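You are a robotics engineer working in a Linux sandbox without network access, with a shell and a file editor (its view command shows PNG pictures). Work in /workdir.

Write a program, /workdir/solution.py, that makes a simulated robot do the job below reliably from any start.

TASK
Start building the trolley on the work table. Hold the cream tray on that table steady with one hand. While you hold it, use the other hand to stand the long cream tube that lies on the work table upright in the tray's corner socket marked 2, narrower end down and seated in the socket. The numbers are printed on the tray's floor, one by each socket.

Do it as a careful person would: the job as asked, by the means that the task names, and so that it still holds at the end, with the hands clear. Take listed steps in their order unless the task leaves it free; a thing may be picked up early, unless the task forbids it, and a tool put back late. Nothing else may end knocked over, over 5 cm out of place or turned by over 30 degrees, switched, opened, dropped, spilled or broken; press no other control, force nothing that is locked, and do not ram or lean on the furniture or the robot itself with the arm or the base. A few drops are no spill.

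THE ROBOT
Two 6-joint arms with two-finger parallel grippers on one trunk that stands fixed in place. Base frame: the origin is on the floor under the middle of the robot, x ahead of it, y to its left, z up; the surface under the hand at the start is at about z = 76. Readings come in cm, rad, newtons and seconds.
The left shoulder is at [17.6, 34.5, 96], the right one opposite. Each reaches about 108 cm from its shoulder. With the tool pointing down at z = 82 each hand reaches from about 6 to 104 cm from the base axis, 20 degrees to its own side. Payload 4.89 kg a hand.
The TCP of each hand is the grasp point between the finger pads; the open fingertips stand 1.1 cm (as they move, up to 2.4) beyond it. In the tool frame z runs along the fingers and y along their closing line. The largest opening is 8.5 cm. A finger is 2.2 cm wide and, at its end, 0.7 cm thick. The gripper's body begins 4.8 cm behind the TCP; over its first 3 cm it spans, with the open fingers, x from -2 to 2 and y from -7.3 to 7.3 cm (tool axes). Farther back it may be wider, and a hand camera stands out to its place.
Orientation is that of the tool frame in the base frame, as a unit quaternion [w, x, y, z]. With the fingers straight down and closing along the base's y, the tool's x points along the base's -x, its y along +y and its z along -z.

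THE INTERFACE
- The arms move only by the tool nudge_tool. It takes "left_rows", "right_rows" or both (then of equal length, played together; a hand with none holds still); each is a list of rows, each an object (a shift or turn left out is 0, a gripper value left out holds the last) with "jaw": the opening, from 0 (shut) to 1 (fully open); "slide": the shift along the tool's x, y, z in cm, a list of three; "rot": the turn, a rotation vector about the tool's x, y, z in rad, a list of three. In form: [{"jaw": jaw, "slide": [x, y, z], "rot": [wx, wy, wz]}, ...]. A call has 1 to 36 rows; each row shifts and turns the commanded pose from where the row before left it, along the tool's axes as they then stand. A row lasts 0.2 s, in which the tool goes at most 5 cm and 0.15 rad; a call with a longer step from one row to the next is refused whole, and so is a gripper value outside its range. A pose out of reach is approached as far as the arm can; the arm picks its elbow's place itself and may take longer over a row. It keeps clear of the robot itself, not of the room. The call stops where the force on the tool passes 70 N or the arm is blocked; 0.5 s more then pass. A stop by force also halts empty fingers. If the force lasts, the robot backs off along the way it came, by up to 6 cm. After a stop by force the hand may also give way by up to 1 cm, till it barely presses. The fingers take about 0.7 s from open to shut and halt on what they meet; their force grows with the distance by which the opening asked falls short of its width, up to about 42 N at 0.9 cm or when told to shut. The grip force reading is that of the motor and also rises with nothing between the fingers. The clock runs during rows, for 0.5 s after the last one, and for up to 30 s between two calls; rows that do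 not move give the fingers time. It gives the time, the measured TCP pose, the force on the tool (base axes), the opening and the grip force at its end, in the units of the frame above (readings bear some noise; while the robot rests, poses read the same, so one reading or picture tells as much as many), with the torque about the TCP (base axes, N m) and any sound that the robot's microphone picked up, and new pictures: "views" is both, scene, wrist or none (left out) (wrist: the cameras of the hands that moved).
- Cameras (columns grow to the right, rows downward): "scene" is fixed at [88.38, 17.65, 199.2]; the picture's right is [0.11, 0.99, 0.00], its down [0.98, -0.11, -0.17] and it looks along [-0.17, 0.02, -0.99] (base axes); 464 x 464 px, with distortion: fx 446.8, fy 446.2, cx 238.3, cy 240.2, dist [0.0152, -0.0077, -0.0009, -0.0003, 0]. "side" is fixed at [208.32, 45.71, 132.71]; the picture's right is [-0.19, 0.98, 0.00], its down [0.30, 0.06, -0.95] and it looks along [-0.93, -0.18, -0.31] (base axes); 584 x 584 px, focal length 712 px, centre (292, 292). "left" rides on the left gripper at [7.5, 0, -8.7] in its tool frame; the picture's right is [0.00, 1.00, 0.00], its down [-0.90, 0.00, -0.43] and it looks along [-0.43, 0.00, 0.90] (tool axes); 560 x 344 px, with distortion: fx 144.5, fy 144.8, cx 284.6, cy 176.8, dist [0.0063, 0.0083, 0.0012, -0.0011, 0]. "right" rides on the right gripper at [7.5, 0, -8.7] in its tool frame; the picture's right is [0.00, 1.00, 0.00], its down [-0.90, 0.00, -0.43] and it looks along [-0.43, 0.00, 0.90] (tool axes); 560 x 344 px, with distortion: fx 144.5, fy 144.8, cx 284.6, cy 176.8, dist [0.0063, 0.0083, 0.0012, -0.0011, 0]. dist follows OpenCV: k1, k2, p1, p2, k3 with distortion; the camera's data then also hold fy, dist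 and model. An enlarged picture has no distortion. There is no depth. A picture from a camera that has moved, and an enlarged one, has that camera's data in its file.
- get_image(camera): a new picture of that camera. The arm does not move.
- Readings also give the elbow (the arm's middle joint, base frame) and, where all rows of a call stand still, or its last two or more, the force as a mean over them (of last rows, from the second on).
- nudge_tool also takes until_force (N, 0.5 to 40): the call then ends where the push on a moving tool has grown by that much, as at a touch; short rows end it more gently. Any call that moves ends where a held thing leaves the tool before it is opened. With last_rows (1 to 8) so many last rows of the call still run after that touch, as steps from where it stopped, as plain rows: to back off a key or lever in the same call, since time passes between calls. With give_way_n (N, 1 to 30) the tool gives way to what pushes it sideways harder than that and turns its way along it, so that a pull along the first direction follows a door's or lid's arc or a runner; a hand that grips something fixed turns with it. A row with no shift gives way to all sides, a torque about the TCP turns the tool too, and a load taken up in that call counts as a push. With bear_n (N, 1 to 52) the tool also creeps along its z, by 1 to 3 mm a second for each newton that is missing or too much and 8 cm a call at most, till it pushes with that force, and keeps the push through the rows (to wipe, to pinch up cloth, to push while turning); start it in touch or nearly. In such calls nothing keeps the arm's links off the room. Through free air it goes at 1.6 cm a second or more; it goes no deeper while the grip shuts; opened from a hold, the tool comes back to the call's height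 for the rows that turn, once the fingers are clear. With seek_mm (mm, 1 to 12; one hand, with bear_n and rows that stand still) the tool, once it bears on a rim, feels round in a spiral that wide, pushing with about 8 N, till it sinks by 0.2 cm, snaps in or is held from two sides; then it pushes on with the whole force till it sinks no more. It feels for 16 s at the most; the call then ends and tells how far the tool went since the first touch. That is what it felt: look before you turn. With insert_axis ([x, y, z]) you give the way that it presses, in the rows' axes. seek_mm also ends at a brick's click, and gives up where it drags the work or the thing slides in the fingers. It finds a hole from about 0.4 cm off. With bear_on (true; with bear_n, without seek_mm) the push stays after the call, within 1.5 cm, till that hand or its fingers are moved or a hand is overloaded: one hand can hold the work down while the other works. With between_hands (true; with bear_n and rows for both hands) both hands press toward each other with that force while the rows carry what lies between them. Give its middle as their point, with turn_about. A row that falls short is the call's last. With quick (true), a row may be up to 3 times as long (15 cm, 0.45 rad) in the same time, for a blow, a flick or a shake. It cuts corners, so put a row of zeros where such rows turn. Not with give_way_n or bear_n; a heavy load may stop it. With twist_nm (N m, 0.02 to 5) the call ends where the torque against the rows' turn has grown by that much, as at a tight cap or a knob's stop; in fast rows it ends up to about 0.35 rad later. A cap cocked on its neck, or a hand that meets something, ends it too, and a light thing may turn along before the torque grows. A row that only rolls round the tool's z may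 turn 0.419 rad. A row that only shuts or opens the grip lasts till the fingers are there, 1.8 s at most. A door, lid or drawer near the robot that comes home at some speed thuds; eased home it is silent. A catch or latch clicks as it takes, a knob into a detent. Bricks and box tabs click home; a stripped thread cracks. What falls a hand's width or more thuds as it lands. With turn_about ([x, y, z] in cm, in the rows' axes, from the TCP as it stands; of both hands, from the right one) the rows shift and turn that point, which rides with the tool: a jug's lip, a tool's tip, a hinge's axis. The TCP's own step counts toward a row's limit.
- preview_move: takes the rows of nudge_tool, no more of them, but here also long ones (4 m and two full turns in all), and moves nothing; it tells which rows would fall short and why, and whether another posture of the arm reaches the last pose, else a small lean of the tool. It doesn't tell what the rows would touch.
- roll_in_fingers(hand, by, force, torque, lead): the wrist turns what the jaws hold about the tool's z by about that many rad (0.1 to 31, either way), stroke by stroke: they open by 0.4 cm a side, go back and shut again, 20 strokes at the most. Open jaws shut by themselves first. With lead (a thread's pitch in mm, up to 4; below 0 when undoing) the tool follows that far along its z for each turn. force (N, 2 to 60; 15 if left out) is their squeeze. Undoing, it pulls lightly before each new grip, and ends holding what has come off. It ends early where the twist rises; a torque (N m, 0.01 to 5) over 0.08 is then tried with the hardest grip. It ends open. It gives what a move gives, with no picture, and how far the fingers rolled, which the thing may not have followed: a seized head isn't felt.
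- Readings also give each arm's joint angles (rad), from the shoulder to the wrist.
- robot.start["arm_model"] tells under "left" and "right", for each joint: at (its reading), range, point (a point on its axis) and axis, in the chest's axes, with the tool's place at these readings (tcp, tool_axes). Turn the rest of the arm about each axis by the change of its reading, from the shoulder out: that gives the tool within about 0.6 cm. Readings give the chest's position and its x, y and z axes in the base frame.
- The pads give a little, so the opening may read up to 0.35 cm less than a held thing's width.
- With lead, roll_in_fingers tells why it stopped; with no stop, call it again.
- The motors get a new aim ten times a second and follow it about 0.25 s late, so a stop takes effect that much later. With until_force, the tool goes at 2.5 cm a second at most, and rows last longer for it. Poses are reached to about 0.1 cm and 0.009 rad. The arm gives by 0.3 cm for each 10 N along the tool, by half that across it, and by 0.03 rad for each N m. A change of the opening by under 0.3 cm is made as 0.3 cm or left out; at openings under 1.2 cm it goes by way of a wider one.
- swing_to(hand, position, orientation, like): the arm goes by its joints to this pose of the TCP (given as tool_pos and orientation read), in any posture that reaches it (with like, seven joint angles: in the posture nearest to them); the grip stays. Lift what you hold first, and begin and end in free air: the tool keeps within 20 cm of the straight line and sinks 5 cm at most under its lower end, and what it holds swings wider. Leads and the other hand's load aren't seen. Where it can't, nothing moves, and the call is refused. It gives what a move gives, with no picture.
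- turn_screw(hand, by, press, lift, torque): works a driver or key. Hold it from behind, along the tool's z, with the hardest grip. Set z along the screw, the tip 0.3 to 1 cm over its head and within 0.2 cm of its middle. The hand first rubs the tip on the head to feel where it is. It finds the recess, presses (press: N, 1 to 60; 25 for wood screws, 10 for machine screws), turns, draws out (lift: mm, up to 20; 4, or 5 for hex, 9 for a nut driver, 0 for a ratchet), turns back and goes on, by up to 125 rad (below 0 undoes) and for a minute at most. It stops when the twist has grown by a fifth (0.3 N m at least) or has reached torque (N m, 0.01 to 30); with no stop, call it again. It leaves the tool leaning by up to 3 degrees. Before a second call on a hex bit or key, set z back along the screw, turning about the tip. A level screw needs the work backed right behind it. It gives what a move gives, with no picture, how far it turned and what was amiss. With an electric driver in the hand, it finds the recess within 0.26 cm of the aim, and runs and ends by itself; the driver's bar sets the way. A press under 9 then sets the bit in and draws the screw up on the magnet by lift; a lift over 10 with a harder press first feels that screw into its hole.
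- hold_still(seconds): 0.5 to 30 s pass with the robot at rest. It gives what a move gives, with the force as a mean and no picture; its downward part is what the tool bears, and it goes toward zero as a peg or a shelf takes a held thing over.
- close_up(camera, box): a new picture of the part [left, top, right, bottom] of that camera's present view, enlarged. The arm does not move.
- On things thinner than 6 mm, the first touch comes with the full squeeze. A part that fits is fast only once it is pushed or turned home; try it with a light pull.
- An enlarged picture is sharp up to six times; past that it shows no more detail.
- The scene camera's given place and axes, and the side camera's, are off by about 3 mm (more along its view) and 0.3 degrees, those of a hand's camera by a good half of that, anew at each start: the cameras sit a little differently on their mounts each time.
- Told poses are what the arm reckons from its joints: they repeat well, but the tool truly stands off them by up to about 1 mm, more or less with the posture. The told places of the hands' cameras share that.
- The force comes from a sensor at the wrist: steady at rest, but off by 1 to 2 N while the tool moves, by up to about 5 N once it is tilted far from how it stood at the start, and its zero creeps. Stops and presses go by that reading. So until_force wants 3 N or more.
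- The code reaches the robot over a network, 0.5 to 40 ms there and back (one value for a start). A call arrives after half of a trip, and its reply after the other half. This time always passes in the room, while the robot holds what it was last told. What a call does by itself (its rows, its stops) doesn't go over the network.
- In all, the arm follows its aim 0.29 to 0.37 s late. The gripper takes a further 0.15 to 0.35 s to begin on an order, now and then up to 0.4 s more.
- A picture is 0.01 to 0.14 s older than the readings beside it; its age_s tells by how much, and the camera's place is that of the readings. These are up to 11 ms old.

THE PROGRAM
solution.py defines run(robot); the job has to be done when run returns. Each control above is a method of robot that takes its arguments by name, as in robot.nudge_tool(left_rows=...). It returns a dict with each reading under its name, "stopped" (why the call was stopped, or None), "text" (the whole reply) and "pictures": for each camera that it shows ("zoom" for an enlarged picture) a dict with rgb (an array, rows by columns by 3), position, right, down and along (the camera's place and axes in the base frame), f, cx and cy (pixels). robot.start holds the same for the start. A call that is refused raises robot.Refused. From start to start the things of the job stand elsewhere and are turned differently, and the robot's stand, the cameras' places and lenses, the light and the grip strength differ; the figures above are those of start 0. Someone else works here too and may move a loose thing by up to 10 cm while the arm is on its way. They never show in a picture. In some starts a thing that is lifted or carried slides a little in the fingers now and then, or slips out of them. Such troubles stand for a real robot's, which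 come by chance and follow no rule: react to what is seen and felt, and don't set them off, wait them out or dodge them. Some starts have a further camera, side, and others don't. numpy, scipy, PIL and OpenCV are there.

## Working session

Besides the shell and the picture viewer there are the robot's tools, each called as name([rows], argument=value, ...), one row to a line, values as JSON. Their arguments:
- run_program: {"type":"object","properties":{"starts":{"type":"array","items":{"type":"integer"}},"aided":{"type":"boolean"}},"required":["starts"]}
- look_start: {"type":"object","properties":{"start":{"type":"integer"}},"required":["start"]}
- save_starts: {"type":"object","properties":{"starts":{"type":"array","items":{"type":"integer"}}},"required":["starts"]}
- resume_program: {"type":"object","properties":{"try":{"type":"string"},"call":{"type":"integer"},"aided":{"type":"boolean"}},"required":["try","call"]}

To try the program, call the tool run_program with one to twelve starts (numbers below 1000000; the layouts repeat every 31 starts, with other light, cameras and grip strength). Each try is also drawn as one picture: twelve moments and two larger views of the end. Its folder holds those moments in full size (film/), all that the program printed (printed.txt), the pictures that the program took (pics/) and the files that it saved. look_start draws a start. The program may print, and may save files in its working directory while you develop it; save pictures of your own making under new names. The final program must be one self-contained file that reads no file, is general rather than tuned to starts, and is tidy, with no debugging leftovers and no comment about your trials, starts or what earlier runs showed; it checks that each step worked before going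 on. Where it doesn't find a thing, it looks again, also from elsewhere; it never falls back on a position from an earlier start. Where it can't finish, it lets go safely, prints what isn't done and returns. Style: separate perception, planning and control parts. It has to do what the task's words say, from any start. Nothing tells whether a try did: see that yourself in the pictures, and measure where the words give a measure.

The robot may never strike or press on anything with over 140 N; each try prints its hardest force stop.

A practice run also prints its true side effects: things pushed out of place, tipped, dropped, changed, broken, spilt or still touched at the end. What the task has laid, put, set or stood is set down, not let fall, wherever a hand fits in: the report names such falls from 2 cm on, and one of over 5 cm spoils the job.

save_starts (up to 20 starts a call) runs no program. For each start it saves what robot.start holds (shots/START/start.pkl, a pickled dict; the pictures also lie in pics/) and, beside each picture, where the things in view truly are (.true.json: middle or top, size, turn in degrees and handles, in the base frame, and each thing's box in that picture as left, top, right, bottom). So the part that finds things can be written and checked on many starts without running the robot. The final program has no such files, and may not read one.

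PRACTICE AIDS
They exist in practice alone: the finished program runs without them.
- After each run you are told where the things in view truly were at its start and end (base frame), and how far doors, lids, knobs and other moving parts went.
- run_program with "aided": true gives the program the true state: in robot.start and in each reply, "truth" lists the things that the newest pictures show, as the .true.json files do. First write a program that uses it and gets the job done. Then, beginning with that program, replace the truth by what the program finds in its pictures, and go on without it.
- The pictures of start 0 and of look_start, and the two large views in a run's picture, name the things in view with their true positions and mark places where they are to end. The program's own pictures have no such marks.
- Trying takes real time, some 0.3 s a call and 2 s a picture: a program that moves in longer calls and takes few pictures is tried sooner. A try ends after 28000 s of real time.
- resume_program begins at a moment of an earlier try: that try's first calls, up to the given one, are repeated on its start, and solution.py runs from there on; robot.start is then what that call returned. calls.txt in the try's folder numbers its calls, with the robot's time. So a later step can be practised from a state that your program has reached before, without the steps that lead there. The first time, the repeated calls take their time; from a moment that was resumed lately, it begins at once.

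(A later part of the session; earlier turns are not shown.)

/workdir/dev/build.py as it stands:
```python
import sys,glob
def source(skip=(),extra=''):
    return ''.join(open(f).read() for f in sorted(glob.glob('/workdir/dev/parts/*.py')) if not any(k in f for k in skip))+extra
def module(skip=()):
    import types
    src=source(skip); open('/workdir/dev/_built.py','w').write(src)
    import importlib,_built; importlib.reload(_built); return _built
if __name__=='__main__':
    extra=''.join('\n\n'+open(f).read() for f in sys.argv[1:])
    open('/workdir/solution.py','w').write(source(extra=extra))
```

run_program(starts=[1009,20417,35562,71808,133720,208853,391274,444031,587196,672340,809915,953628])

```text
start 1009: the program ran to its end; ended at 162 s after 78 calls; force stops 0; side effects: none; picture: runs/047_start1009/film.png
truly, at the start (base frame, cm): base tray middle [78.5, 46.1, 78.3], turned 33.0 degrees; trolley post middle [75.2, -10.1, 77.7], turned -124.0 degrees; base tray socket number 2 top [105.9, 34.0, 78.5], turned 33.0 degrees
truly, at the end (base frame, cm): base tray middle [78.6, 46.1, 78.3], turned 33.0 degrees; trolley post middle [106.0, 34.0, 95.5], turned -106.0 degrees; base tray socket number 2 top [106.0, 34.0, 78.5], turned 33.0 degrees
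Trouble: the right hand didn't arrive: stopped in row 8 (right hand): the held thing left the tool; the commanded pose is now the measured one.
Trouble: the left hand didn't arrive: stopped in row 15 (left hand): the held thing left the tool; the commanded pose is now the measured one.
The tube stands seated in socket 2.

start 20417: the program ran to its end; ended at 398 s after 182 calls; force stops 0; side effects: none; picture: runs/047_start20417/film.png
truly, at the start (base frame, cm): base tray middle [94.5, 38.7, 78.3], turned 153.0 degrees; trolley post middle [80.2, -15.1, 77.7], turned -124.0 degrees; base tray socket number 2 top [91.0, 68.4, 78.5], turned 153.0 degrees
truly, at the end (base frame, cm): base tray middle [94.4, 38.7, 78.3], turned 153.0 degrees; trolley post middle [91.0, 68.5, 95.5], turned -88.0 degrees; base tray socket number 2 top [91.0, 68.5, 78.5], turned 153.0 degrees
Trouble: the right hand was stopped: stopped in row 7 (right hand): the held thing left the tool; the commanded pose is now the measured one.
Trouble: the tube is no longer where it was seen.
Trouble: the left hand didn't arrive: stopped in row 12 (left hand): the held thing left the tool; the commanded pose is now the measured one.
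Trouble: the left hand didn't arrive: stopped in row 13 (left hand): the held thing left the tool; the commanded pose is now the measured one.
Trouble: the left hand was stopped: stopped in row 7 (left hand): the force on the tool changed by as much as was asked; the commanded pose now lies on the row's line, as far along as the tool got.
Trouble: the left hand was stopped: stopped in row 7 (left hand): the held thing left the tool; the commanded pose is now the measured one.
Trouble: the left hand was stopped: stopped in row 5 (left hand): the held thing left the tool; the commanded pose is now the measured one.
The tube stands seated in socket 2.

start 35562: the program ran to its end; ended at 82 s after 38 calls; force stops 0; side effects: none; picture: runs/047_start35562/film.png
truly, at the start (base frame, cm): base tray middle [75.4, 25.1, 78.3], turned -2.0 degrees; trolley post middle [60.2, -20.1, 77.7], turned -124.0 degrees; base tray socket number 2 top [91.2, -0.4, 78.5], turned -2.0 degrees
truly, at the end (base frame, cm): base tray middle [75.3, 25.1, 78.3], turned -2.0 degrees; trolley post middle [91.1, -0.4, 95.5], turned 17.0 degrees; base tray socket number 2 top [91.1, -0.4, 78.5], turned -2.0 degrees
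The tube stands seated in socket 2.

start 71808: the program ran to its end; ended at 106 s after 50 calls; force stops 0; side effects: none; picture: runs/047_start71808/film.png
truly, at the start (base frame, cm): base tray middle [75.8, 35.6, 78.3], turned -65.0 degrees; trolley post middle [75.2, -15.1, 77.7], turned -124.0 degrees; base tray socket number 2 top [59.9, 10.2, 78.5], turned -65.0 degrees
truly, at the end (base frame, cm): base tray middle [75.6, 35.7, 78.3], turned -66.0 degrees; trolley post middle [59.6, 10.4, 95.5], turned 100.0 degrees; base tray socket number 2 top [59.6, 10.4, 78.5], turned -66.0 degrees
Trouble: the tube is no longer where it was seen.
The tube stands seated in socket 2.

start 133720: the program ran to its end; ended at 163 s after 68 calls; force stops 0; side effects: none; picture: runs/047_start133720/film.png
truly, at the start (base frame, cm): base tray middle [78.5, 46.1, 78.3], turned 33.0 degrees; trolley post middle [75.2, -10.1, 77.7], turned -124.0 degrees; base tray socket number 2 top [105.9, 34.0, 78.5], turned 33.0 degrees
truly, at the end (base frame, cm): base tray middle [78.4, 46.1, 78.3], turned 33.0 degrees; trolley post middle [105.7, 33.9, 95.5], turned 57.0 degrees; base tray socket number 2 top [105.7, 33.9, 78.5], turned 33.0 degrees
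Trouble: the tube is no longer where it was seen.
The tube stands seated in socket 2.

start 208853: the program ran to its end; ended at 165 s after 72 calls; force stops 0; side effects: none; picture: runs/047_start208853/film.png
truly, at the start (base frame, cm): base tray middle [79.3, 36.5, 78.3], turned 41.0 degrees; trolley post middle [75.2, -15.1, 77.7], turned -124.0 degrees; base tray socket number 2 top [108.2, 28.6, 78.5], turned 41.0 degrees
truly, at the end (base frame, cm): base tray middle [79.4, 36.3, 78.3], turned 42.0 degrees; trolley post middle [108.4, 28.6, 95.5], turned -23.0 degrees; base tray socket number 2 top [108.4, 28.6, 78.5], turned 42.0 degrees
Trouble: the left hand was stopped: stopped in row 7 (left hand): the held thing left the tool; the commanded pose is now the measured one.
The tube stands seated in socket 2.

start 391274: the program ran to its end; ended at 110 s after 50 calls; force stops 0; side effects: none; picture: runs/047_start391274/film.png
truly, at the start (base frame, cm): base tray middle [84.4, 26.1, 78.3], turned 3.0 degrees; trolley post middle [75.2, -20.1, 77.7], turned -124.0 degrees; base tray socket number 2 top [102.0, 1.9, 78.5], turned 3.0 degrees
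truly, at the end (base frame, cm): base tray middle [84.3, 26.1, 78.3], turned 3.0 degrees; trolley post middle [101.9, 1.9, 95.5], turned -126.0 degrees; base tray socket number 2 top [101.9, 1.9, 78.5], turned 3.0 degrees
Trouble: the tube is no longer where it was seen.
The tube stands seated in socket 2.

start 444031: the program ran to its end; ended at 206 s after 87 calls; force stops 0; side effects: none; picture: runs/047_start444031/film.png
truly, at the start (base frame, cm): base tray middle [84.2, 24.4, 78.3], turned 100.0 degrees; trolley post middle [80.2, -20.1, 77.7], turned -124.0 degrees; base tray socket number 2 top [105.9, 45.1, 78.5], turned 100.0 degrees
truly, at the end (base frame, cm): base tray middle [84.2, 24.4, 78.3], turned 100.0 degrees; trolley post middle [105.8, 45.2, 95.5], turned 140.0 degrees; base tray socket number 2 top [105.8, 45.2, 78.5], turned 100.0 degrees
Trouble: the tube is no longer where it was seen.
The tube stands seated in socket 2.

start 587196: the program ran to its end; ended at 152 s after 67 calls; force stops 0; side effects: none; picture: runs/047_start587196/film.png
truly, at the start (base frame, cm): base tray middle [69.3, 21.5, 78.3], turned 111.0 degrees; trolley post middle [50.2, -30.1, 77.7], turned -124.0 degrees; base tray socket number 2 top [86.7, 45.9, 78.5], turned 111.0 degrees
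truly, at the end (base frame, cm): base tray middle [69.0, 21.3, 78.3], turned 111.0 degrees; trolley post middle [86.4, 45.8, 95.5], turned 123.0 degrees; base tray socket number 2 top [86.4, 45.8, 78.5], turned 111.0 degrees
Trouble: the tube is no longer where it was seen.
The tube stands seated in socket 2.

start 672340: the program ran to its end; ended at 81 s after 38 calls; force stops 0; side effects: none; picture: runs/047_start672340/film.png
truly, at the start (base frame, cm): base tray middle [75.8, 35.6, 78.3], turned -65.0 degrees; trolley post middle [75.2, -15.1, 77.7], turned -124.0 degrees; base tray socket number 2 top [59.9, 10.2, 78.5], turned -65.0 degrees
truly, at the end (base frame, cm): base tray middle [75.7, 35.8, 78.3], turned -66.0 degrees; trolley post middle [59.7, 10.4, 95.5], turned 27.0 degrees; base tray socket number 2 top [59.7, 10.4, 78.5], turned -66.0 degrees
The tube stands seated in socket 2.

start 809915: the program ran to its end; ended at 141 s after 71 calls; force stops 0; side effects: none; picture: runs/047_start809915/film.png
truly, at the start (base frame, cm): base tray middle [102.5, 20.8, 78.3], turned -113.0 degrees; trolley post middle [75.2, -20.1, 77.7], turned -124.0 degrees; base tray socket number 2 top [73.0, 15.5, 78.5], turned -113.0 degrees
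truly, at the end (base frame, cm): base tray middle [102.4, 20.8, 78.3], turned -113.0 degrees; trolley post middle [72.9, 15.5, 95.5], turned -64.0 degrees; base tray socket number 2 top [72.9, 15.5, 78.5], turned -113.0 degrees
Trouble: the right hand was stopped: stopped in row 7 (right hand): the held thing left the tool; the commanded pose is now the measured one.
The tube stands seated in socket 2.

start 953628: the program ran to its end; ended at 143 s after 64 calls; force stops 0; side effects: none; picture: runs/047_start953628/film.png
truly, at the start (base frame, cm): base tray middle [79.3, 36.5, 78.3], turned 41.0 degrees; trolley post middle [75.2, -15.1, 77.7], turned -124.0 degrees; base tray socket number 2 top [108.2, 28.6, 78.5], turned 41.0 degrees
truly, at the end (base frame, cm): base tray middle [79.4, 36.2, 78.3], turned 42.0 degrees; trolley post middle [108.4, 28.5, 95.5], turned -23.0 degrees; base tray socket number 2 top [108.4, 28.5, 78.5], turned 42.0 degrees
The tube stands seated in socket 2.
```

```bash
cd /workdir/runs; for d in 047_*; do echo "$d slips=$(grep -c 'held thing left' $d/printed.txt) moved=$(grep -c 'no longer where' $d/printed.txt) touch=$(grep -c 'force on the tool changed' $d/printed.txt)"; done; ls 047_start20417 047_start20417/film; sed -n 1,400p 047_start35562/calls.txt | cut -c1-170
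```

```text
047_start1009 slips=2 moved=0 touch=0
047_start133720 slips=0 moved=1 touch=0
047_start20417 slips=5 moved=1 touch=1
047_start208853 slips=1 moved=0 touch=0
047_start35562 slips=0 moved=0 touch=0
047_start391274 slips=0 moved=1 touch=0
047_start444031 slips=0 moved=1 touch=0
047_start587196 slips=0 moved=1 touch=0
047_start672340 slips=0 moved=0 touch=0
047_start71808 slips=0 moved=1 touch=0
047_start809915 slips=1 moved=0 touch=0
047_start953628 slips=0 moved=0 touch=0
047_start20417:
calls.txt
film
film.png
pics
printed.txt
solution.py

047_start20417/film:
00_0s.png
01_21s.png
02_41s.png
03_69s.png
04_98s.png
05_120s.png
06_146s.png
07_179s.png
08_213s.png
09_273s.png
10_323s.png
11_398s.png
1 3.1 s nudge_tool
2 6.8 s nudge_tool
3 6.8 s get_image
4 7.8 s close_up
5 11.4 s close_up
6 13.8 s nudge_tool
7 17.7 s nudge_tool
8 17.7 s close_up
9 21.5 s nudge_tool
10 21.5 s close_up
11 24.2 s nudge_tool
12 24.2 s close_up
13 26.4 s nudge_tool
14 28.5 s nudge_tool
15 28.5 s close_up
16 32.4 s nudge_tool
17 35.9 s nudge_tool
18 38.4 s nudge_tool
19 38.4 s close_up
20 40.5 s nudge_tool
21 43.4 s nudge_tool
22 43.4 s get_image
23 46.5 s nudge_tool
24 48.6 s nudge_tool
25 50.4 s nudge_tool
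26 52.9 s nudge_tool
27 52.9 s close_up
28 55.8 s nudge_tool
29 60.0 s nudge_tool
30 65.1 s nudge_tool
31 65.1 s close_up
32 67.2 s nudge_tool
33 69.8 s nudge_tool
34 71.7 s nudge_tool
35 73.5 s nudge_tool
36 76.4 s nudge_tool
37 81.9 s nudge_tool
38 81.9 s close_up
```

View /workdir/runs/047_start20417/film.png

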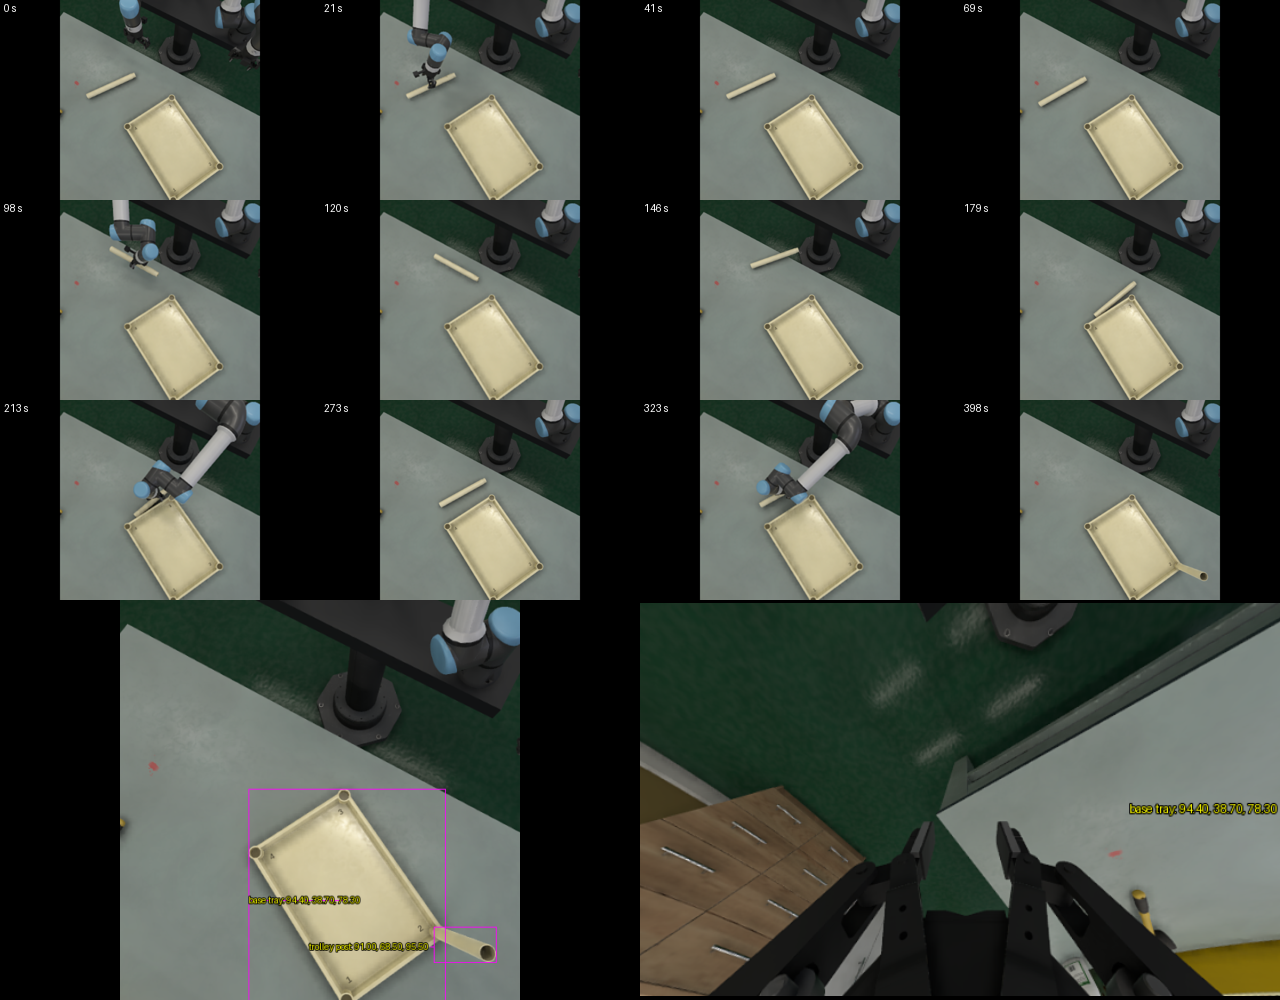

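View /workdir/runs/047_start672340/film.png

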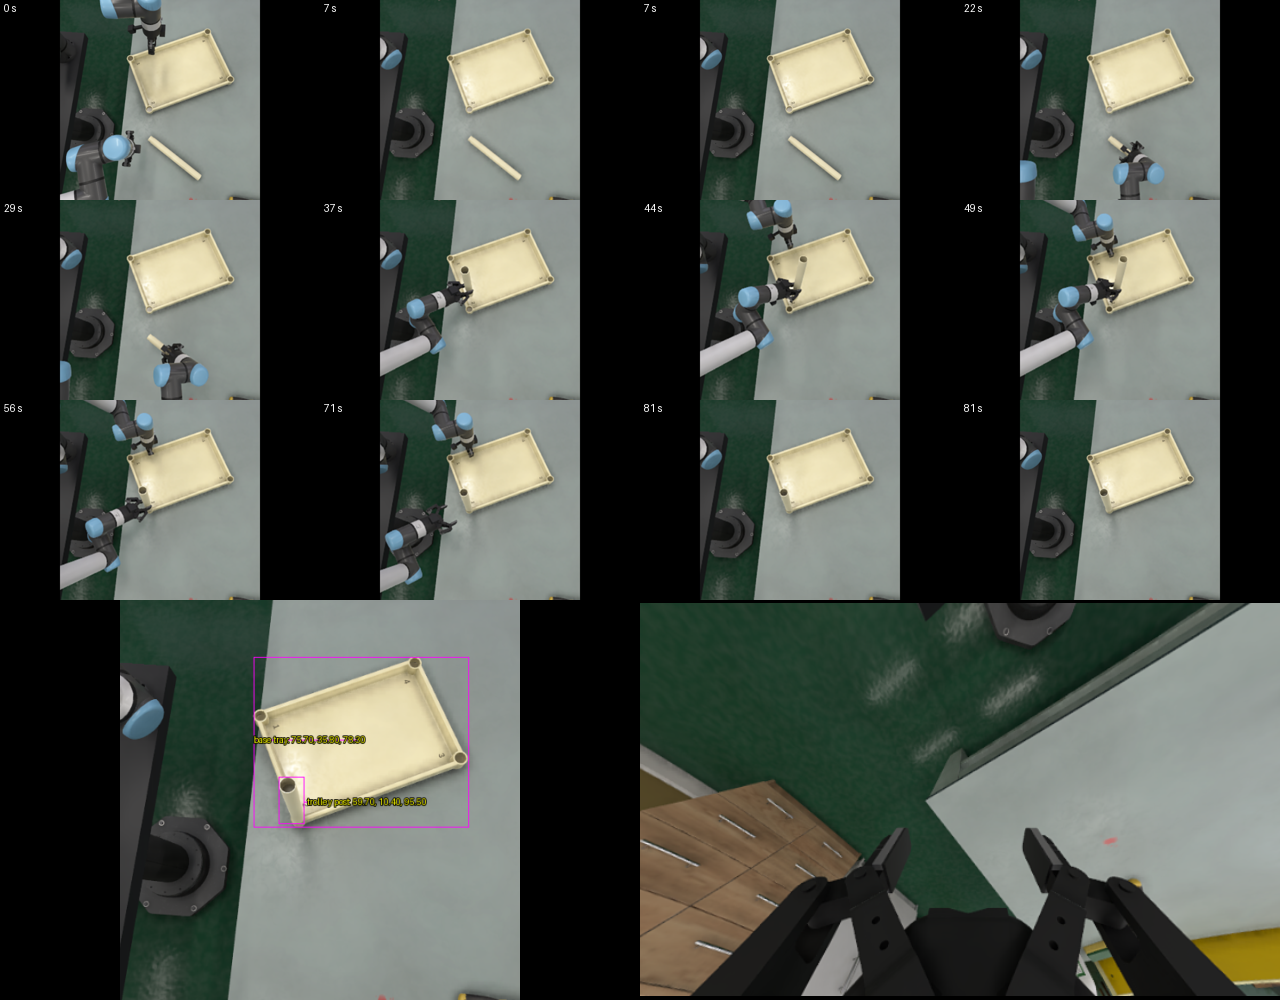

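run_program(starts=[2750,14963,59021,118477,246190,315806,428735,561349,639902,745518,888164,972453])

```text
start 2750: the program ran to its end; ended at 285 s after 139 calls; force stops 0; side effects: none; picture: runs/048_start2750/film.png
truly, at the start (base frame, cm): base tray middle [87.6, 34.6, 78.3], turned 145.0 degrees; trolley post middle [75.2, -15.1, 77.7], turned -124.0 degrees; base tray socket number 2 top [88.4, 64.5, 78.5], turned 145.0 degrees
truly, at the end (base frame, cm): base tray middle [87.5, 34.5, 78.3], turned 145.0 degrees; trolley post middle [88.3, 64.4, 95.5], turned -18.0 degrees; base tray socket number 2 top [88.3, 64.4, 78.5], turned 145.0 degrees
Trouble: the right hand was stopped: stopped in row 5 (right hand): the held thing left the tool; the commanded pose is now the measured one.
Trouble: the tube's tip isn't seen from the left hand.
Trouble: the left hand didn't arrive: stopped in row 7 (left hand): the held thing left the tool; the commanded pose is now the measured one.
Trouble: the left hand didn't arrive: stopped in row 8 (left hand): the held thing left the tool; the commanded pose is now the measured one.
The tube stands seated in socket 2.

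start 14963: the program ran to its end; ended at 613 s after 331 calls; force stops 0; side effects: none; picture: runs/048_start14963/film.png
truly, at the start (base frame, cm): base tray middle [73.8, 10.7, 78.3], turned 77.0 degrees; trolley post middle [50.2, -30.1, 77.7], turned -124.0 degrees; base tray socket number 2 top [101.9, 21.0, 78.5], turned 77.0 degrees
truly, at the end (base frame, cm): base tray middle [73.8, 10.7, 78.3], turned 77.0 degrees; trolley post middle [62.3, -4.6, 82.2], turned 70.0 degrees; base tray socket number 2 top [101.9, 21.0, 78.5], turned 77.0 degrees
Trouble: the left hand was stopped: stopped in row 7 (left hand): the held thing left the tool; the commanded pose is now the measured one.
Trouble: the left hand didn't arrive: stopped in row 12 (left hand): the held thing left the tool; the commanded pose is now the measured one.
Trouble: the tube wasn't found.
Trouble: the tube is no longer where it was seen.
Trouble: the tube wasn't found.
Trouble: the tube wasn't found.
Trouble: the tube wasn't found.
Not done: the tube isn't seen standing in the socket.

start 59021: the program ran to its end; ended at 105 s after 48 calls; force stops 0; side effects: none; picture: runs/048_start59021/film.png
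truly, at the start (base frame, cm): base tray middle [90.1, 29.5, 78.3], turned -53.0 degrees; trolley post middle [75.2, -15.1, 77.7], turned -124.0 degrees; base tray socket number 2 top [79.9, 1.3, 78.5], turned -53.0 degrees
truly, at the end (base frame, cm): base tray middle [90.1, 29.4, 78.3], turned -53.0 degrees; trolley post middle [79.9, 1.3, 95.5], turned -37.0 degrees; base tray socket number 2 top [79.9, 1.3, 78.5], turned -53.0 degrees
Trouble: the tube is no longer where it was seen.
The tube stands seated in socket 2.

start 118477: the program ran to its end; ended at 180 s after 88 calls; force stops 0; side effects: none; picture: runs/048_start118477/film.png
truly, at the start (base frame, cm): base tray middle [83.3, 32.8, 78.3], turned -77.0 degrees; trolley post middle [70.2, -10.1, 77.7], turned -124.0 degrees; base tray socket number 2 top [62.6, 11.1, 78.5], turned -77.0 degrees
truly, at the end (base frame, cm): base tray middle [83.2, 32.9, 78.3], turned -77.0 degrees; trolley post middle [62.5, 11.2, 95.5], turned -113.0 degrees; base tray socket number 2 top [62.5, 11.2, 78.5], turned -77.0 degrees
Trouble: the right hand was stopped: stopped in row 6 (right hand): the held thing left the tool; the commanded pose is now the measured one.
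Trouble: the right hand was stopped: stopped in row 5 (right hand): the held thing left the tool; the commanded pose is now the measured one.
Trouble: the right hand didn't arrive: stopped in row 8 (right hand): the held thing left the tool; the commanded pose is now the measured one.
The tube stands seated in socket 2.

start 246190: the program ran to its end; ended at 136 s after 60 calls; force stops 0; side effects: none; picture: runs/048_start246190/film.png
truly, at the start (base frame, cm): base tray middle [94.5, 38.7, 78.3], turned 153.0 degrees; trolley post middle [80.2, -15.1, 77.7], turned -124.0 degrees; base tray socket number 2 top [91.0, 68.4, 78.5], turned 153.0 degrees
truly, at the end (base frame, cm): base tray middle [94.4, 38.8, 78.3], turned 153.0 degrees; trolley post middle [90.9, 68.5, 95.5], turned 1.0 degrees; base tray socket number 2 top [90.9, 68.5, 78.5], turned 153.0 degrees
The tube stands seated in socket 2.

start 315806: the program ran to its end; ended at 88 s after 40 calls; force stops 0; side effects: none; picture: runs/048_start315806/film.png
truly, at the start (base frame, cm): base tray middle [102.5, 20.8, 78.3], turned -113.0 degrees; trolley post middle [75.2, -20.1, 77.7], turned -124.0 degrees; base tray socket number 2 top [73.0, 15.5, 78.5], turned -113.0 degrees
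truly, at the end (base frame, cm): base tray middle [102.4, 20.8, 78.3], turned -113.0 degrees; trolley post middle [72.9, 15.5, 95.5], turned 24.0 degrees; base tray socket number 2 top [72.9, 15.5, 78.5], turned -113.0 degrees
The tube stands seated in socket 2.

start 428735: the program ran to its end; ended at 83 s after 39 calls; force stops 0; side effects: none; picture: runs/048_start428735/film.png
truly, at the start (base frame, cm): base tray middle [75.4, 25.1, 78.3], turned -2.0 degrees; trolley post middle [60.2, -20.1, 77.7], turned -124.0 degrees; base tray socket number 2 top [91.2, -0.4, 78.5], turned -2.0 degrees
truly, at the end (base frame, cm): base tray middle [75.2, 25.1, 78.3], turned -1.0 degrees; trolley post middle [91.1, -0.3, 95.5], turned 18.0 degrees; base tray socket number 2 top [91.1, -0.3, 78.5], turned -1.0 degrees
The tube stands seated in socket 2.

start 561349: the program ran to its end; ended at 135 s after 58 calls; force stops 0; side effects: none; picture: runs/048_start561349/film.png
truly, at the start (base frame, cm): base tray middle [80.2, 36.0, 78.3], turned 20.0 degrees; trolley post middle [75.2, -15.1, 77.7], turned -124.0 degrees; base tray socket number 2 top [104.4, 18.3, 78.5], turned 20.0 degrees
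truly, at the end (base frame, cm): base tray middle [80.0, 36.0, 78.3], turned 20.0 degrees; trolley post middle [104.2, 18.2, 95.5], turned -58.0 degrees; base tray socket number 2 top [104.2, 18.2, 78.5], turned 20.0 degrees
The tube stands seated in socket 2.

start 639902: the program ran to its end; ended at 162 s after 70 calls; force stops 0; side effects: none; picture: runs/048_start639902/film.png
truly, at the start (base frame, cm): base tray middle [93.0, 37.2, 78.3], turned -6.0 degrees; trolley post middle [70.2, -15.1, 77.7], turned -124.0 degrees; base tray socket number 2 top [106.8, 10.6, 78.5], turned -6.0 degrees
truly, at the end (base frame, cm): base tray middle [92.9, 37.0, 78.3], turned -6.0 degrees; trolley post middle [106.8, 10.5, 95.5], turned -85.0 degrees; base tray socket number 2 top [106.8, 10.5, 78.5], turned -6.0 degrees
Trouble: the tube is no longer where it was seen.
The tube stands seated in socket 2.

start 745518: the program ran to its end; ended at 134 s after 60 calls; force stops 0; side effects: none; picture: runs/048_start745518/film.png
truly, at the start (base frame, cm): base tray middle [84.8, 27.1, 78.3], turned 135.0 degrees; trolley post middle [75.2, -20.1, 77.7], turned -124.0 degrees; base tray socket number 2 top [90.7, 56.5, 78.5], turned 135.0 degrees
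truly, at the end (base frame, cm): base tray middle [84.9, 27.1, 78.3], turned 135.0 degrees; trolley post middle [90.7, 56.5, 95.5], turned 0.0 degrees; base tray socket number 2 top [90.7, 56.5, 78.5], turned 135.0 degrees
The tube stands seated in socket 2.

start 888164: the program ran to its end; ended at 111 s after 50 calls; force stops 0; side effects: none; picture: runs/048_start888164/film.png
truly, at the start (base frame, cm): base tray middle [65.9, 18.8, 78.3], turned 76.0 degrees; trolley post middle [50.2, -30.1, 77.7], turned -124.0 degrees; base tray socket number 2 top [94.1, 28.8, 78.5], turned 76.0 degrees
truly, at the end (base frame, cm): base tray middle [65.8, 18.6, 78.3], turned 76.0 degrees; trolley post middle [94.0, 28.8, 95.5], turned 109.0 degrees; base tray socket number 2 top [94.0, 28.8, 78.5], turned 76.0 degrees
Trouble: the tube is no longer where it was seen.
The tube stands seated in socket 2.

start 972453: the program ran to its end; ended at 129 s after 57 calls; force stops 0; side effects: none; picture: runs/048_start972453/film.png
truly, at the start (base frame, cm): base tray middle [65.9, 18.8, 78.3], turned 76.0 degrees; trolley post middle [50.2, -30.1, 77.7], turned -124.0 degrees; base tray socket number 2 top [94.1, 28.8, 78.5], turned 76.0 degrees
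truly, at the end (base frame, cm): base tray middle [65.8, 18.6, 78.3], turned 76.0 degrees; trolley post middle [94.0, 28.7, 95.5], turned -17.0 degrees; base tray socket number 2 top [94.0, 28.7, 78.5], turned 76.0 degrees
The tube stands seated in socket 2.
```

View /workdir/runs/048_start14963/film.png

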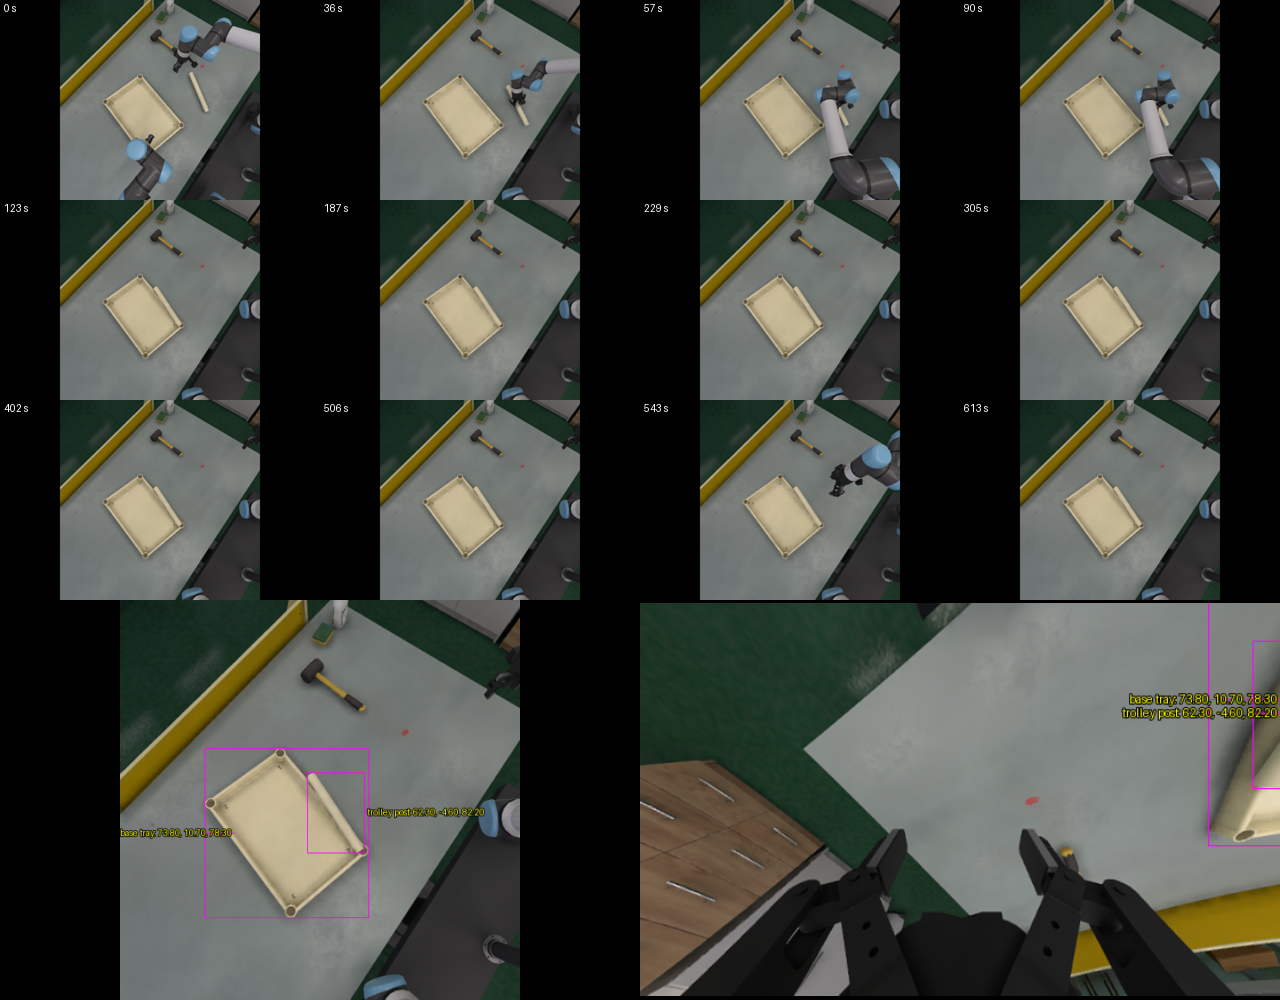

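```bash
cd /workdir/runs/048_start14963; awk '{printf "%s:%s:%s  ", $1,$2,substr($4,1,5)} NR%10==0{print ""}' calls.txt; ls pics | grep png | tr '\n' ' '; cat /workdir/dev/viz.py /workdir/dev/t_rough.py
```

```text
1:3.2:nudge  2:6.6:nudge  3:6.7:get_i  4:7.7:close  5:11.5:close  6:16.1:nudge  7:19.3:nudge  8:19.3:close  9:23.0:nudge  10:23.0:close  
11:25.7:nudge  12:25.7:close  13:27.8:nudge  14:29.8:nudge  15:31.6:nudge  16:35.6:nudge  17:37.4:nudge  18:39.4:nudge  19:41.2:nudge  20:44.8:nudge  
21:44.8:get_i  22:45.8:close  23:49.4:close  24:51.5:nudge  25:57.3:nudge  26:57.3:close  27:61.0:nudge  28:61.0:close  29:63.9:nudge  30:64.0:close  
31:66.2:nudge  32:67.9:nudge  33:69.1:nudge  34:70.9:nudge  35:71.7:nudge  36:77.5:nudge  37:77.5:get_i  38:78.6:close  39:82.2:close  40:84.7:nudge  
41:90.5:nudge  42:90.5:close  43:94.0:nudge  44:94.1:close  45:97.0:nudge  46:97.1:close  47:99.4:nudge  48:101.3:nudge  49:101.4:close  50:104.6:nudge  
51:105.8:nudge  52:107.5:nudge  53:112.4:nudge  54:112.4:get_i  55:113.4:close  56:116.9:close  57:117.6:close  58:118.2:close  59:119.0:close  60:119.6:close  
61:122.7:hold_  62:122.7:get_i  63:126.0:close  64:126.7:close  65:127.4:close  66:128.0:close  67:128.7:close  68:133.7:nudge  69:133.8:get_i  70:137.1:close  
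71:137.8:close  72:138.5:close  73:139.2:close  74:139.8:close  75:145.1:nudge  76:148.9:nudge  77:148.9:get_i  78:152.2:close  79:152.8:close  80:153.4:close  
81:154.5:close  82:155.2:close  83:159.7:nudge  84:163.9:nudge  85:163.9:get_i  86:167.2:close  87:167.9:close  88:168.6:close  89:169.3:close  90:170.5:close  
91:175.3:nudge  92:178.9:nudge  93:178.9:get_i  94:182.0:get_i  95:182.6:get_i  96:183.1:get_i  97:187.1:nudge  98:191.7:nudge  99:191.7:get_i  100:194.6:close  
101:195.2:close  102:195.8:close  103:197.1:close  104:197.7:close  105:202.9:nudge  106:207.4:nudge  107:207.4:get_i  108:210.4:close  109:211.0:close  110:212.1:close  
111:212.8:close  112:213.3:close  113:218.9:nudge  114:218.9:get_i  115:219.9:close  116:223.4:close  117:224.0:close  118:224.7:close  119:225.3:close  120:225.9:close  
121:229.1:hold_  122:229.1:get_i  123:232.4:close  124:232.9:close  125:233.5:close  126:234.1:close  127:234.7:close  128:239.7:nudge  129:239.7:get_i  130:242.8:close  
131:243.4:close  132:244.0:close  133:244.6:close  134:245.2:close  135:250.2:nudge  136:254.0:nudge  137:254.0:get_i  138:257.2:close  139:257.8:close  140:258.5:close  
141:259.2:close  142:259.9:close  143:264.9:nudge  144:269.1:nudge  145:269.1:get_i  146:272.4:close  147:273.0:close  148:278.1:nudge  149:283.1:nudge  150:289.1:nudge  
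151:289.1:close  152:295.3:nudge  153:295.3:get_i  154:296.2:close  155:299.5:close  156:300.1:close  157:300.7:close  158:301.2:close  159:301.8:close  160:304.9:hold_  
161:304.9:get_i  162:308.0:close  163:308.6:close  164:309.2:close  165:309.8:close  166:310.4:close  167:315.5:nudge  168:315.5:get_i  169:318.6:close  170:319.3:close  
171:319.9:close  172:320.6:close  173:321.3:close  174:326.3:nudge  175:330.1:nudge  176:330.1:get_i  177:333.4:close  178:334.0:close  179:334.7:close  180:335.4:close  
181:336.6:close  182:341.1:nudge  183:345.4:nudge  184:345.4:get_i  185:348.8:close  186:349.5:close  187:350.2:close  188:350.9:close  189:351.6:close  190:356.5:nudge  
191:360.1:nudge  192:360.1:get_i  193:363.3:get_i  194:364.0:get_i  195:364.5:get_i  196:368.5:nudge  197:373.2:nudge  198:373.2:get_i  199:376.5:close  200:377.2:close  
201:377.9:close  202:378.6:close  203:380.0:close  204:385.3:nudge  205:389.9:nudge  206:389.9:get_i  207:393.2:close  208:394.4:close  209:395.0:close  210:395.6:close  
211:396.8:close  212:401.8:nudge  213:401.8:get_i  214:402.7:close  215:406.0:close  216:406.6:close  217:407.1:close  218:407.7:close  219:408.3:close  220:411.4:hold_  
221:411.4:get_i  222:414.3:close  223:414.9:close  224:415.4:close  225:415.9:close  226:416.5:close  227:421.5:nudge  228:421.5:get_i  229:424.4:close  230:425.0:close  
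231:425.6:close  232:426.5:close  233:431.6:nudge  234:435.4:nudge  235:435.4:get_i  236:438.9:close  237:439.5:close  238:440.1:close  239:440.8:close  240:441.9:close  
241:446.4:nudge  242:450.7:nudge  243:450.7:get_i  244:454.1:close  245:454.8:close  246:455.5:close  247:456.2:close  248:456.9:close  249:461.8:nudge  250:465.4:nudge  
251:465.4:get_i  252:468.4:get_i  253:469.1:get_i  254:469.6:get_i  255:473.7:nudge  256:478.4:nudge  257:478.4:get_i  258:481.7:close  259:482.3:close  260:483.0:close  
261:483.7:close  262:485.0:close  263:490.4:nudge  264:494.8:nudge  265:494.8:get_i  266:497.7:close  267:498.8:close  268:499.4:close  269:500.1:close  270:500.7:close  
271:505.6:nudge  272:505.7:get_i  273:506.5:close  274:509.8:close  275:510.4:close  276:511.0:close  277:511.6:close  278:512.2:close  279:515.2:hold_  280:515.2:get_i  
281:518.2:close  282:518.7:close  283:519.3:close  284:519.8:close  285:520.3:close  286:525.2:nudge  287:525.2:get_i  288:528.1:close  289:528.8:close  290:529.4:close  
291:530.0:close  292:530.6:close  293:535.9:nudge  294:539.8:nudge  295:539.8:get_i  296:543.1:close  297:543.6:close  298:544.3:close  299:545.5:close  300:546.3:close  
301:550.8:nudge  302:555.0:nudge  303:555.0:get_i  304:558.3:close  305:559.1:close  306:559.8:close  307:560.5:close  308:561.3:close  309:566.6:nudge  310:570.2:nudge  
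311:570.2:get_i  312:573.5:get_i  313:574.3:get_i  314:574.8:get_i  315:578.9:nudge  316:583.5:nudge  317:583.5:get_i  318:586.9:close  319:587.6:close  320:588.4:close  
321:589.8:close  322:590.6:close  323:596.0:nudge  324:600.4:nudge  325:600.4:get_i  326:603.9:close  327:604.5:close  328:605.9:close  329:606.6:close  330:607.9:close  
331:613.0:nudge  000_left.png 000_right.png 000_scene.png 000_side.png 004_scene.png 005_zoom.png 006_zoom.png 010_zoom.png 013_zoom.png 015_zoom.png 027_scene.png 028_zoom.png 029_zoom.png 034_zoom.png 036_zoom.png 039_zoom.png 048_scene.png 049_zoom.png 050_zoom.png 055_zoom.png 057_zoom.png 060_zoom.png 063_zoom.png 070_scene.png 071_zoom.png 072_zoom.png 073_zoom.png 074_zoom.png 075_zoom.png 077_zoom.png 079_scene.png 080_zoom.png 081_zoom.png 082_zoom.png 083_zoom.png 084_zoom.png 087_left.png 088_zoom.png 089_zoom.png 090_zoom.png 091_zoom.png 092_zoom.png 096_right.png 097_zoom.png 098_zoom.png 100_zoom.png 101_zoom.png 102_zoom.png 106_left.png 107_zoom.png 108_zoom.png 109_zoom.png 110_zoom.png 111_zoom.png 115_right.png 116_right.png 117_right.png 118_right.png 122_left.png 123_zoom.png 124_zoom.png 125_zoom.png 126_zoom.png 128_zoom.png 131_right.png 132_zoom.png 134_zoom.png 135_zoom.png 136_zoom.png 137_zoom.png 139_scene.png 140_zoom.png 141_zoom.png 142_zoom.png 143_zoom.png 144_zoom.png 145_zoom.png 147_scene.png 148_zoom.png 149_zoom.png 150_zoom.png 151_zoom.png 152_zoom.png 154_left.png 155_zoom.png 157_zoom.png 158_zoom.png 159_zoom.png 160_zoom.png 163_right.png 164_zoom.png 166_zoom.png 167_zoom.png 168_zoom.png 169_zoom.png 172_left.png 173_zoom.png 175_zoom.png 180_zoom.png 182_scene.png 183_zoom.png 184_zoom.png 185_zoom.png 186_zoom.png 187_zoom.png 188_zoom.png 190_scene.png 191_zoom.png 192_zoom.png 193_zoom.png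 194_zoom.png 195_zoom.png 197_left.png 198_zoom.png 199_zoom.png 200_zoom.png 201_zoom.png 202_zoom.png 206_right.png 207_zoom.png 208_zoom.png 209_zoom.png 210_zoom.png 211_zoom.png 215_left.png 216_zoom.png 217_zoom.png 218_zoom.png 219_zoom.png 220_zoom.png 224_right.png 225_right.png 226_right.png 227_right.png 230_left.png 231_zoom.png 232_zoom.png 233_zoom.png 234_zoom.png 235_zoom.png 239_right.png 240_zoom.png 241_zoom.png 242_zoom.png 243_zoom.png 244_zoom.png 247_scene.png 248_zoom.png 249_zoom.png 250_zoom.png 251_zoom.png 252_zoom.png 253_zoom.png 255_scene.png 256_zoom.png 257_zoom.png 258_zoom.png 259_zoom.png 260_zoom.png 262_left.png 263_zoom.png 264_zoom.png 265_zoom.png 266_zoom.png 270_right.png 271_zoom.png 272_zoom.png 273_zoom.png 274_zoom.png 275_zoom.png 278_left.png 279_zoom.png 280_zoom.png 281_zoom.png 282_zoom.png 283_zoom.png 287_right.png 288_right.png 289_right.png 290_right.png 293_left.png 294_zoom.png 295_zoom.png 296_zoom.png 297_zoom.png 298_zoom.png 302_right.png 303_zoom.png 304_zoom.png 305_zoom.png 306_zoom.png 307_zoom.png 309_scene.png 310_zoom.png 311_zoom.png 312_zoom.png 313_zoom.png 314_zoom.png 315_zoom.png 317_scene.png 318_zoom.png 319_zoom.png 320_zoom.png 321_zoom.png 322_zoom.png 324_left.png 325_zoom.png 326_zoom.png 327_zoom.png 328_zoom.png 329_zoom.png 332_right.png 333_zoom.png 335_zoom.png 336_zoom.png 337_zoom.png 338_zoom.png 341_left.png 342_zoom.png 343_zoom.png 344_zoom.png 345_zoom.png 346_zoom.png 349_right.png 350_right.png 352_right.png 353_right.png 356_left.png 357_zoom.png 358_zoom.png 359_zoom.png 360_zoom.png 361_zoom.png 364_right.png 365_zoom.png 367_zoom.png 368_zoom.png 369_zoom.png 370_zoom.png from t_plan import *
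def draw(rgb,view,outline,fit=None,k=2,values=None):
    im=cv2.resize(rgb,None,fx=k,fy=k,interpolation=cv2.INTER_CUBIC)
    n={TubeOutline:5}.get(type(outline),3)
    px,nr,seen=edges_in(view,outline,np.zeros(n) if values is None else values)
    for i,p in enumerate(px):
        if not seen[i]: continue
        c=(255,255,0) if fit is None else (0,255,0) if fit.misses[i]<1.2 else (255,0,0) if fit.seen[i] else (0,0,255)
        cv2.circle(im,tuple(np.rint(((p+.5)*k-.5)*16).astype(int)),20,c,-1,cv2.LINE_AA,4)
    return im
def tool(r,h):
    w,x,y,z=r[h+'_orientation']; return Pose(np.array(r[h+'_tool_pos']),Rotation.from_quat([x,y,z,w]).as_matrix())

def pic(path):
    d=json.load(open(path+'.json')); d={k:np.array(v) if isinstance(v,list) else v for k,v in d.items()}; d['rgb']=cv2.imread(path+'.png')[...,::-1].copy(); return d
def pics(run): return [f[:-4] for f in sorted(glob.glob(f'/workdir/runs/{run}/pics/*.png'))]
def fs(x): return ' '.join(f'{p}={x.count(p)}/{(x.seen&(x.parts==p)).sum()}:{x.error(p):.2f}' for p in dict.fromkeys(x.parts))
from viz import *
class Fake:
    def __init__(s,d): s.start=d
    def get_image(s,camera): return s.start
    def close_up(s,camera,box):
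        p=dict(s.start['pictures'][camera]); k=2.5
        p['rgb']=cv2.resize(p['rgb'],None,fx=k,fy=k,interpolation=cv2.INTER_CUBIC)
        for n in('f','fy','cx','cy'): p[n]=p.get(n,p['f'])*k
        return {'pictures':{'zoom':p}}
for s in range(40):
    d=load(s); tray,tube=true_things(truth(s)); t0=time.time()
    E=Eyes(Fake(d),lambda h:tool(d,h)); v=E.look('scene'); T=E.find_tray(v,None)
    if T is None: print(s,'no tray'); continue
    sc=np.array([digit_scores(E.close_up('scene',T.corners,1),T,c) for c in range(4)]); t=sc.max(2).sum(0).argmax()
    r=E.find_tube(v,T)
    print(s,(T.socket-tray.socket).round(2),sc[:,t].argmax(1)+1,sc[:,t].max(1).round(2),np.sort(sc[:,t],1)[:,-2].round(2),r and ((r[0].tip-tube.tip).round(2),r[1].around(tube.points()).min().round(1)),f'{time.time()-t0:.1f}')
```

```bash
cd /workdir/runs/048_start14963/pics; python - <<'E'
import cv2,numpy as np
ims=[cv2.imread(n+'.png') for n in ['070_scene','071_zoom','072_zoom','087_left','096_right','131_right','172_left','173_zoom','180_zoom']]
out=np.zeros((1350,1500,3),np.uint8)
for i,im in enumerate(ims):
    k=min(500/im.shape[1],450/im.shape[0]); im=cv2.resize(im,None,fx=k,fy=k,interpolation=cv2.INTER_AREA if k<1 else cv2.INTER_CUBIC)
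    out[i//3*450:i//3*450+im.shape[0],i%3*500:i%3*500+im.shape[1]]=im[:450,:500]
cv2.imwrite('/workdir/dev/v_wall.png',out)
E
cat /workdir/dev/t_plan.py | head -40; cat /workdir/dev/ed.py; ls /workdir/dev
```

```text
import build,time; from common import *
S=build.module(); globals().update({k:v for k,v in vars(S).items() if not k.startswith('_')})
def true_things(t):
    tr=t['base tray']; tu=t['trolley post']
    return Tray(np.array([*tr['centre'][:2],RIM_Z]),np.radians(tr['yaw']),0), lying_tube(tu['centre'],np.radians(tu['yaw']-90))
if __name__=='__main__':
  for s in range(31):
    d=load(s); P=Planner(d); tray,tube=true_things(truth(s))
    if s==0:
        for h in HANDS:
            A=P.arms[h]; print(A.pose(A.park))
            for k in range(200):
                q=np.random.uniform(A.limits[:,0],A.limits[:,1]); p=A.pose(q); assert abs(np.linalg.det(p.axes)-1)<1e-6
            q=np.array([.3,.2,1.5,1.2,1.1,.7]); print(A.joints(A.pose(q)))
            q=np.array(d[h+'_joint angles'])[REAL_JOINTS]; print(A.pose(q))
    t0=time.time(); line=f'{s:2d}'
    for h in HANDS:
        r=P.roles(tray,h); g=P.grip_cost(h,STANDING_GRIP,tube,tray)
        line+=f' | {h} pick {g if g is None else round(g,2)} '
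        if r:
            hp=r.hold.pose(tray); line+=f'cost {r.cost:.2f} facing {np.degrees(r.facing):.0f} hold {hp.place[:2].round()} z {r.hold.local.axes[:,2].round(2)}'
            if g is None:
                free=lambda t: tray.distance_outside(np.array([t.at(k) for k in np.linspace(0,34,8)])).min()>9 and min(t.tip[0],t.at(34)[0])>tube.middle[0]-18
                rl=P.relay(tube,tray,h,free)
                line+=' relay '+(f'{rl[0]} {rl[1].from_tip} {rl[1].lean:.2f} {rl[1].camera_to} d={(rl[2].middle-tube.middle)[:2].round()} {np.degrees(azimuth(rl[2].heading)):.0f}' if rl else 'none')
    print(line,f'{time.time()-t0:.1f}s')
def sub(f,a,b):
    s=open(f).read(); assert s.count(a)==1,(f,a,s.count(a)); open(f,'w').write(s.replace(a,b))
def between(f,a,b,new):
    s=open(f).read(); i=s.index(a); j=s.index(b,i) if b else len(s); open(f,'w').write(s[:i]+new+s[j:])
H,G,P,L,C,J=('/workdir/dev/parts/'+n+'.py' for n in '00_head 10_geometry 20_perception 30_planning 40_control 50_job'.split())
_built.py
build.py
col.py
common.py
dbg.py
dbg2.py
ed.py
exp1.py
exp10.py
exp2.py
exp3.py
exp4.py
exp5.py
exp6.py
exp7.py
exp8.py
exp9.py
feas.py
final_047.py
kin0.py
meas.py
o_3107.png
parts
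parts_025
parts_033
parts_034
parts_047
pr.py
summ.py
t_dig.py
t_in2.py
t_in3.py
t_in4.py
t_in5.py
t_inhand.py
t_intray.py
t_mc.py
t_mouth2.py
t_off.py
t_plan.py
t_plan2.py
t_plan3.py
t_plan4.py
t_ring.py
t_rough.py
t_rough_lib.py
t_seat.py
t_wall.py
t_wrist.py
v_wall.png
viz.py
```

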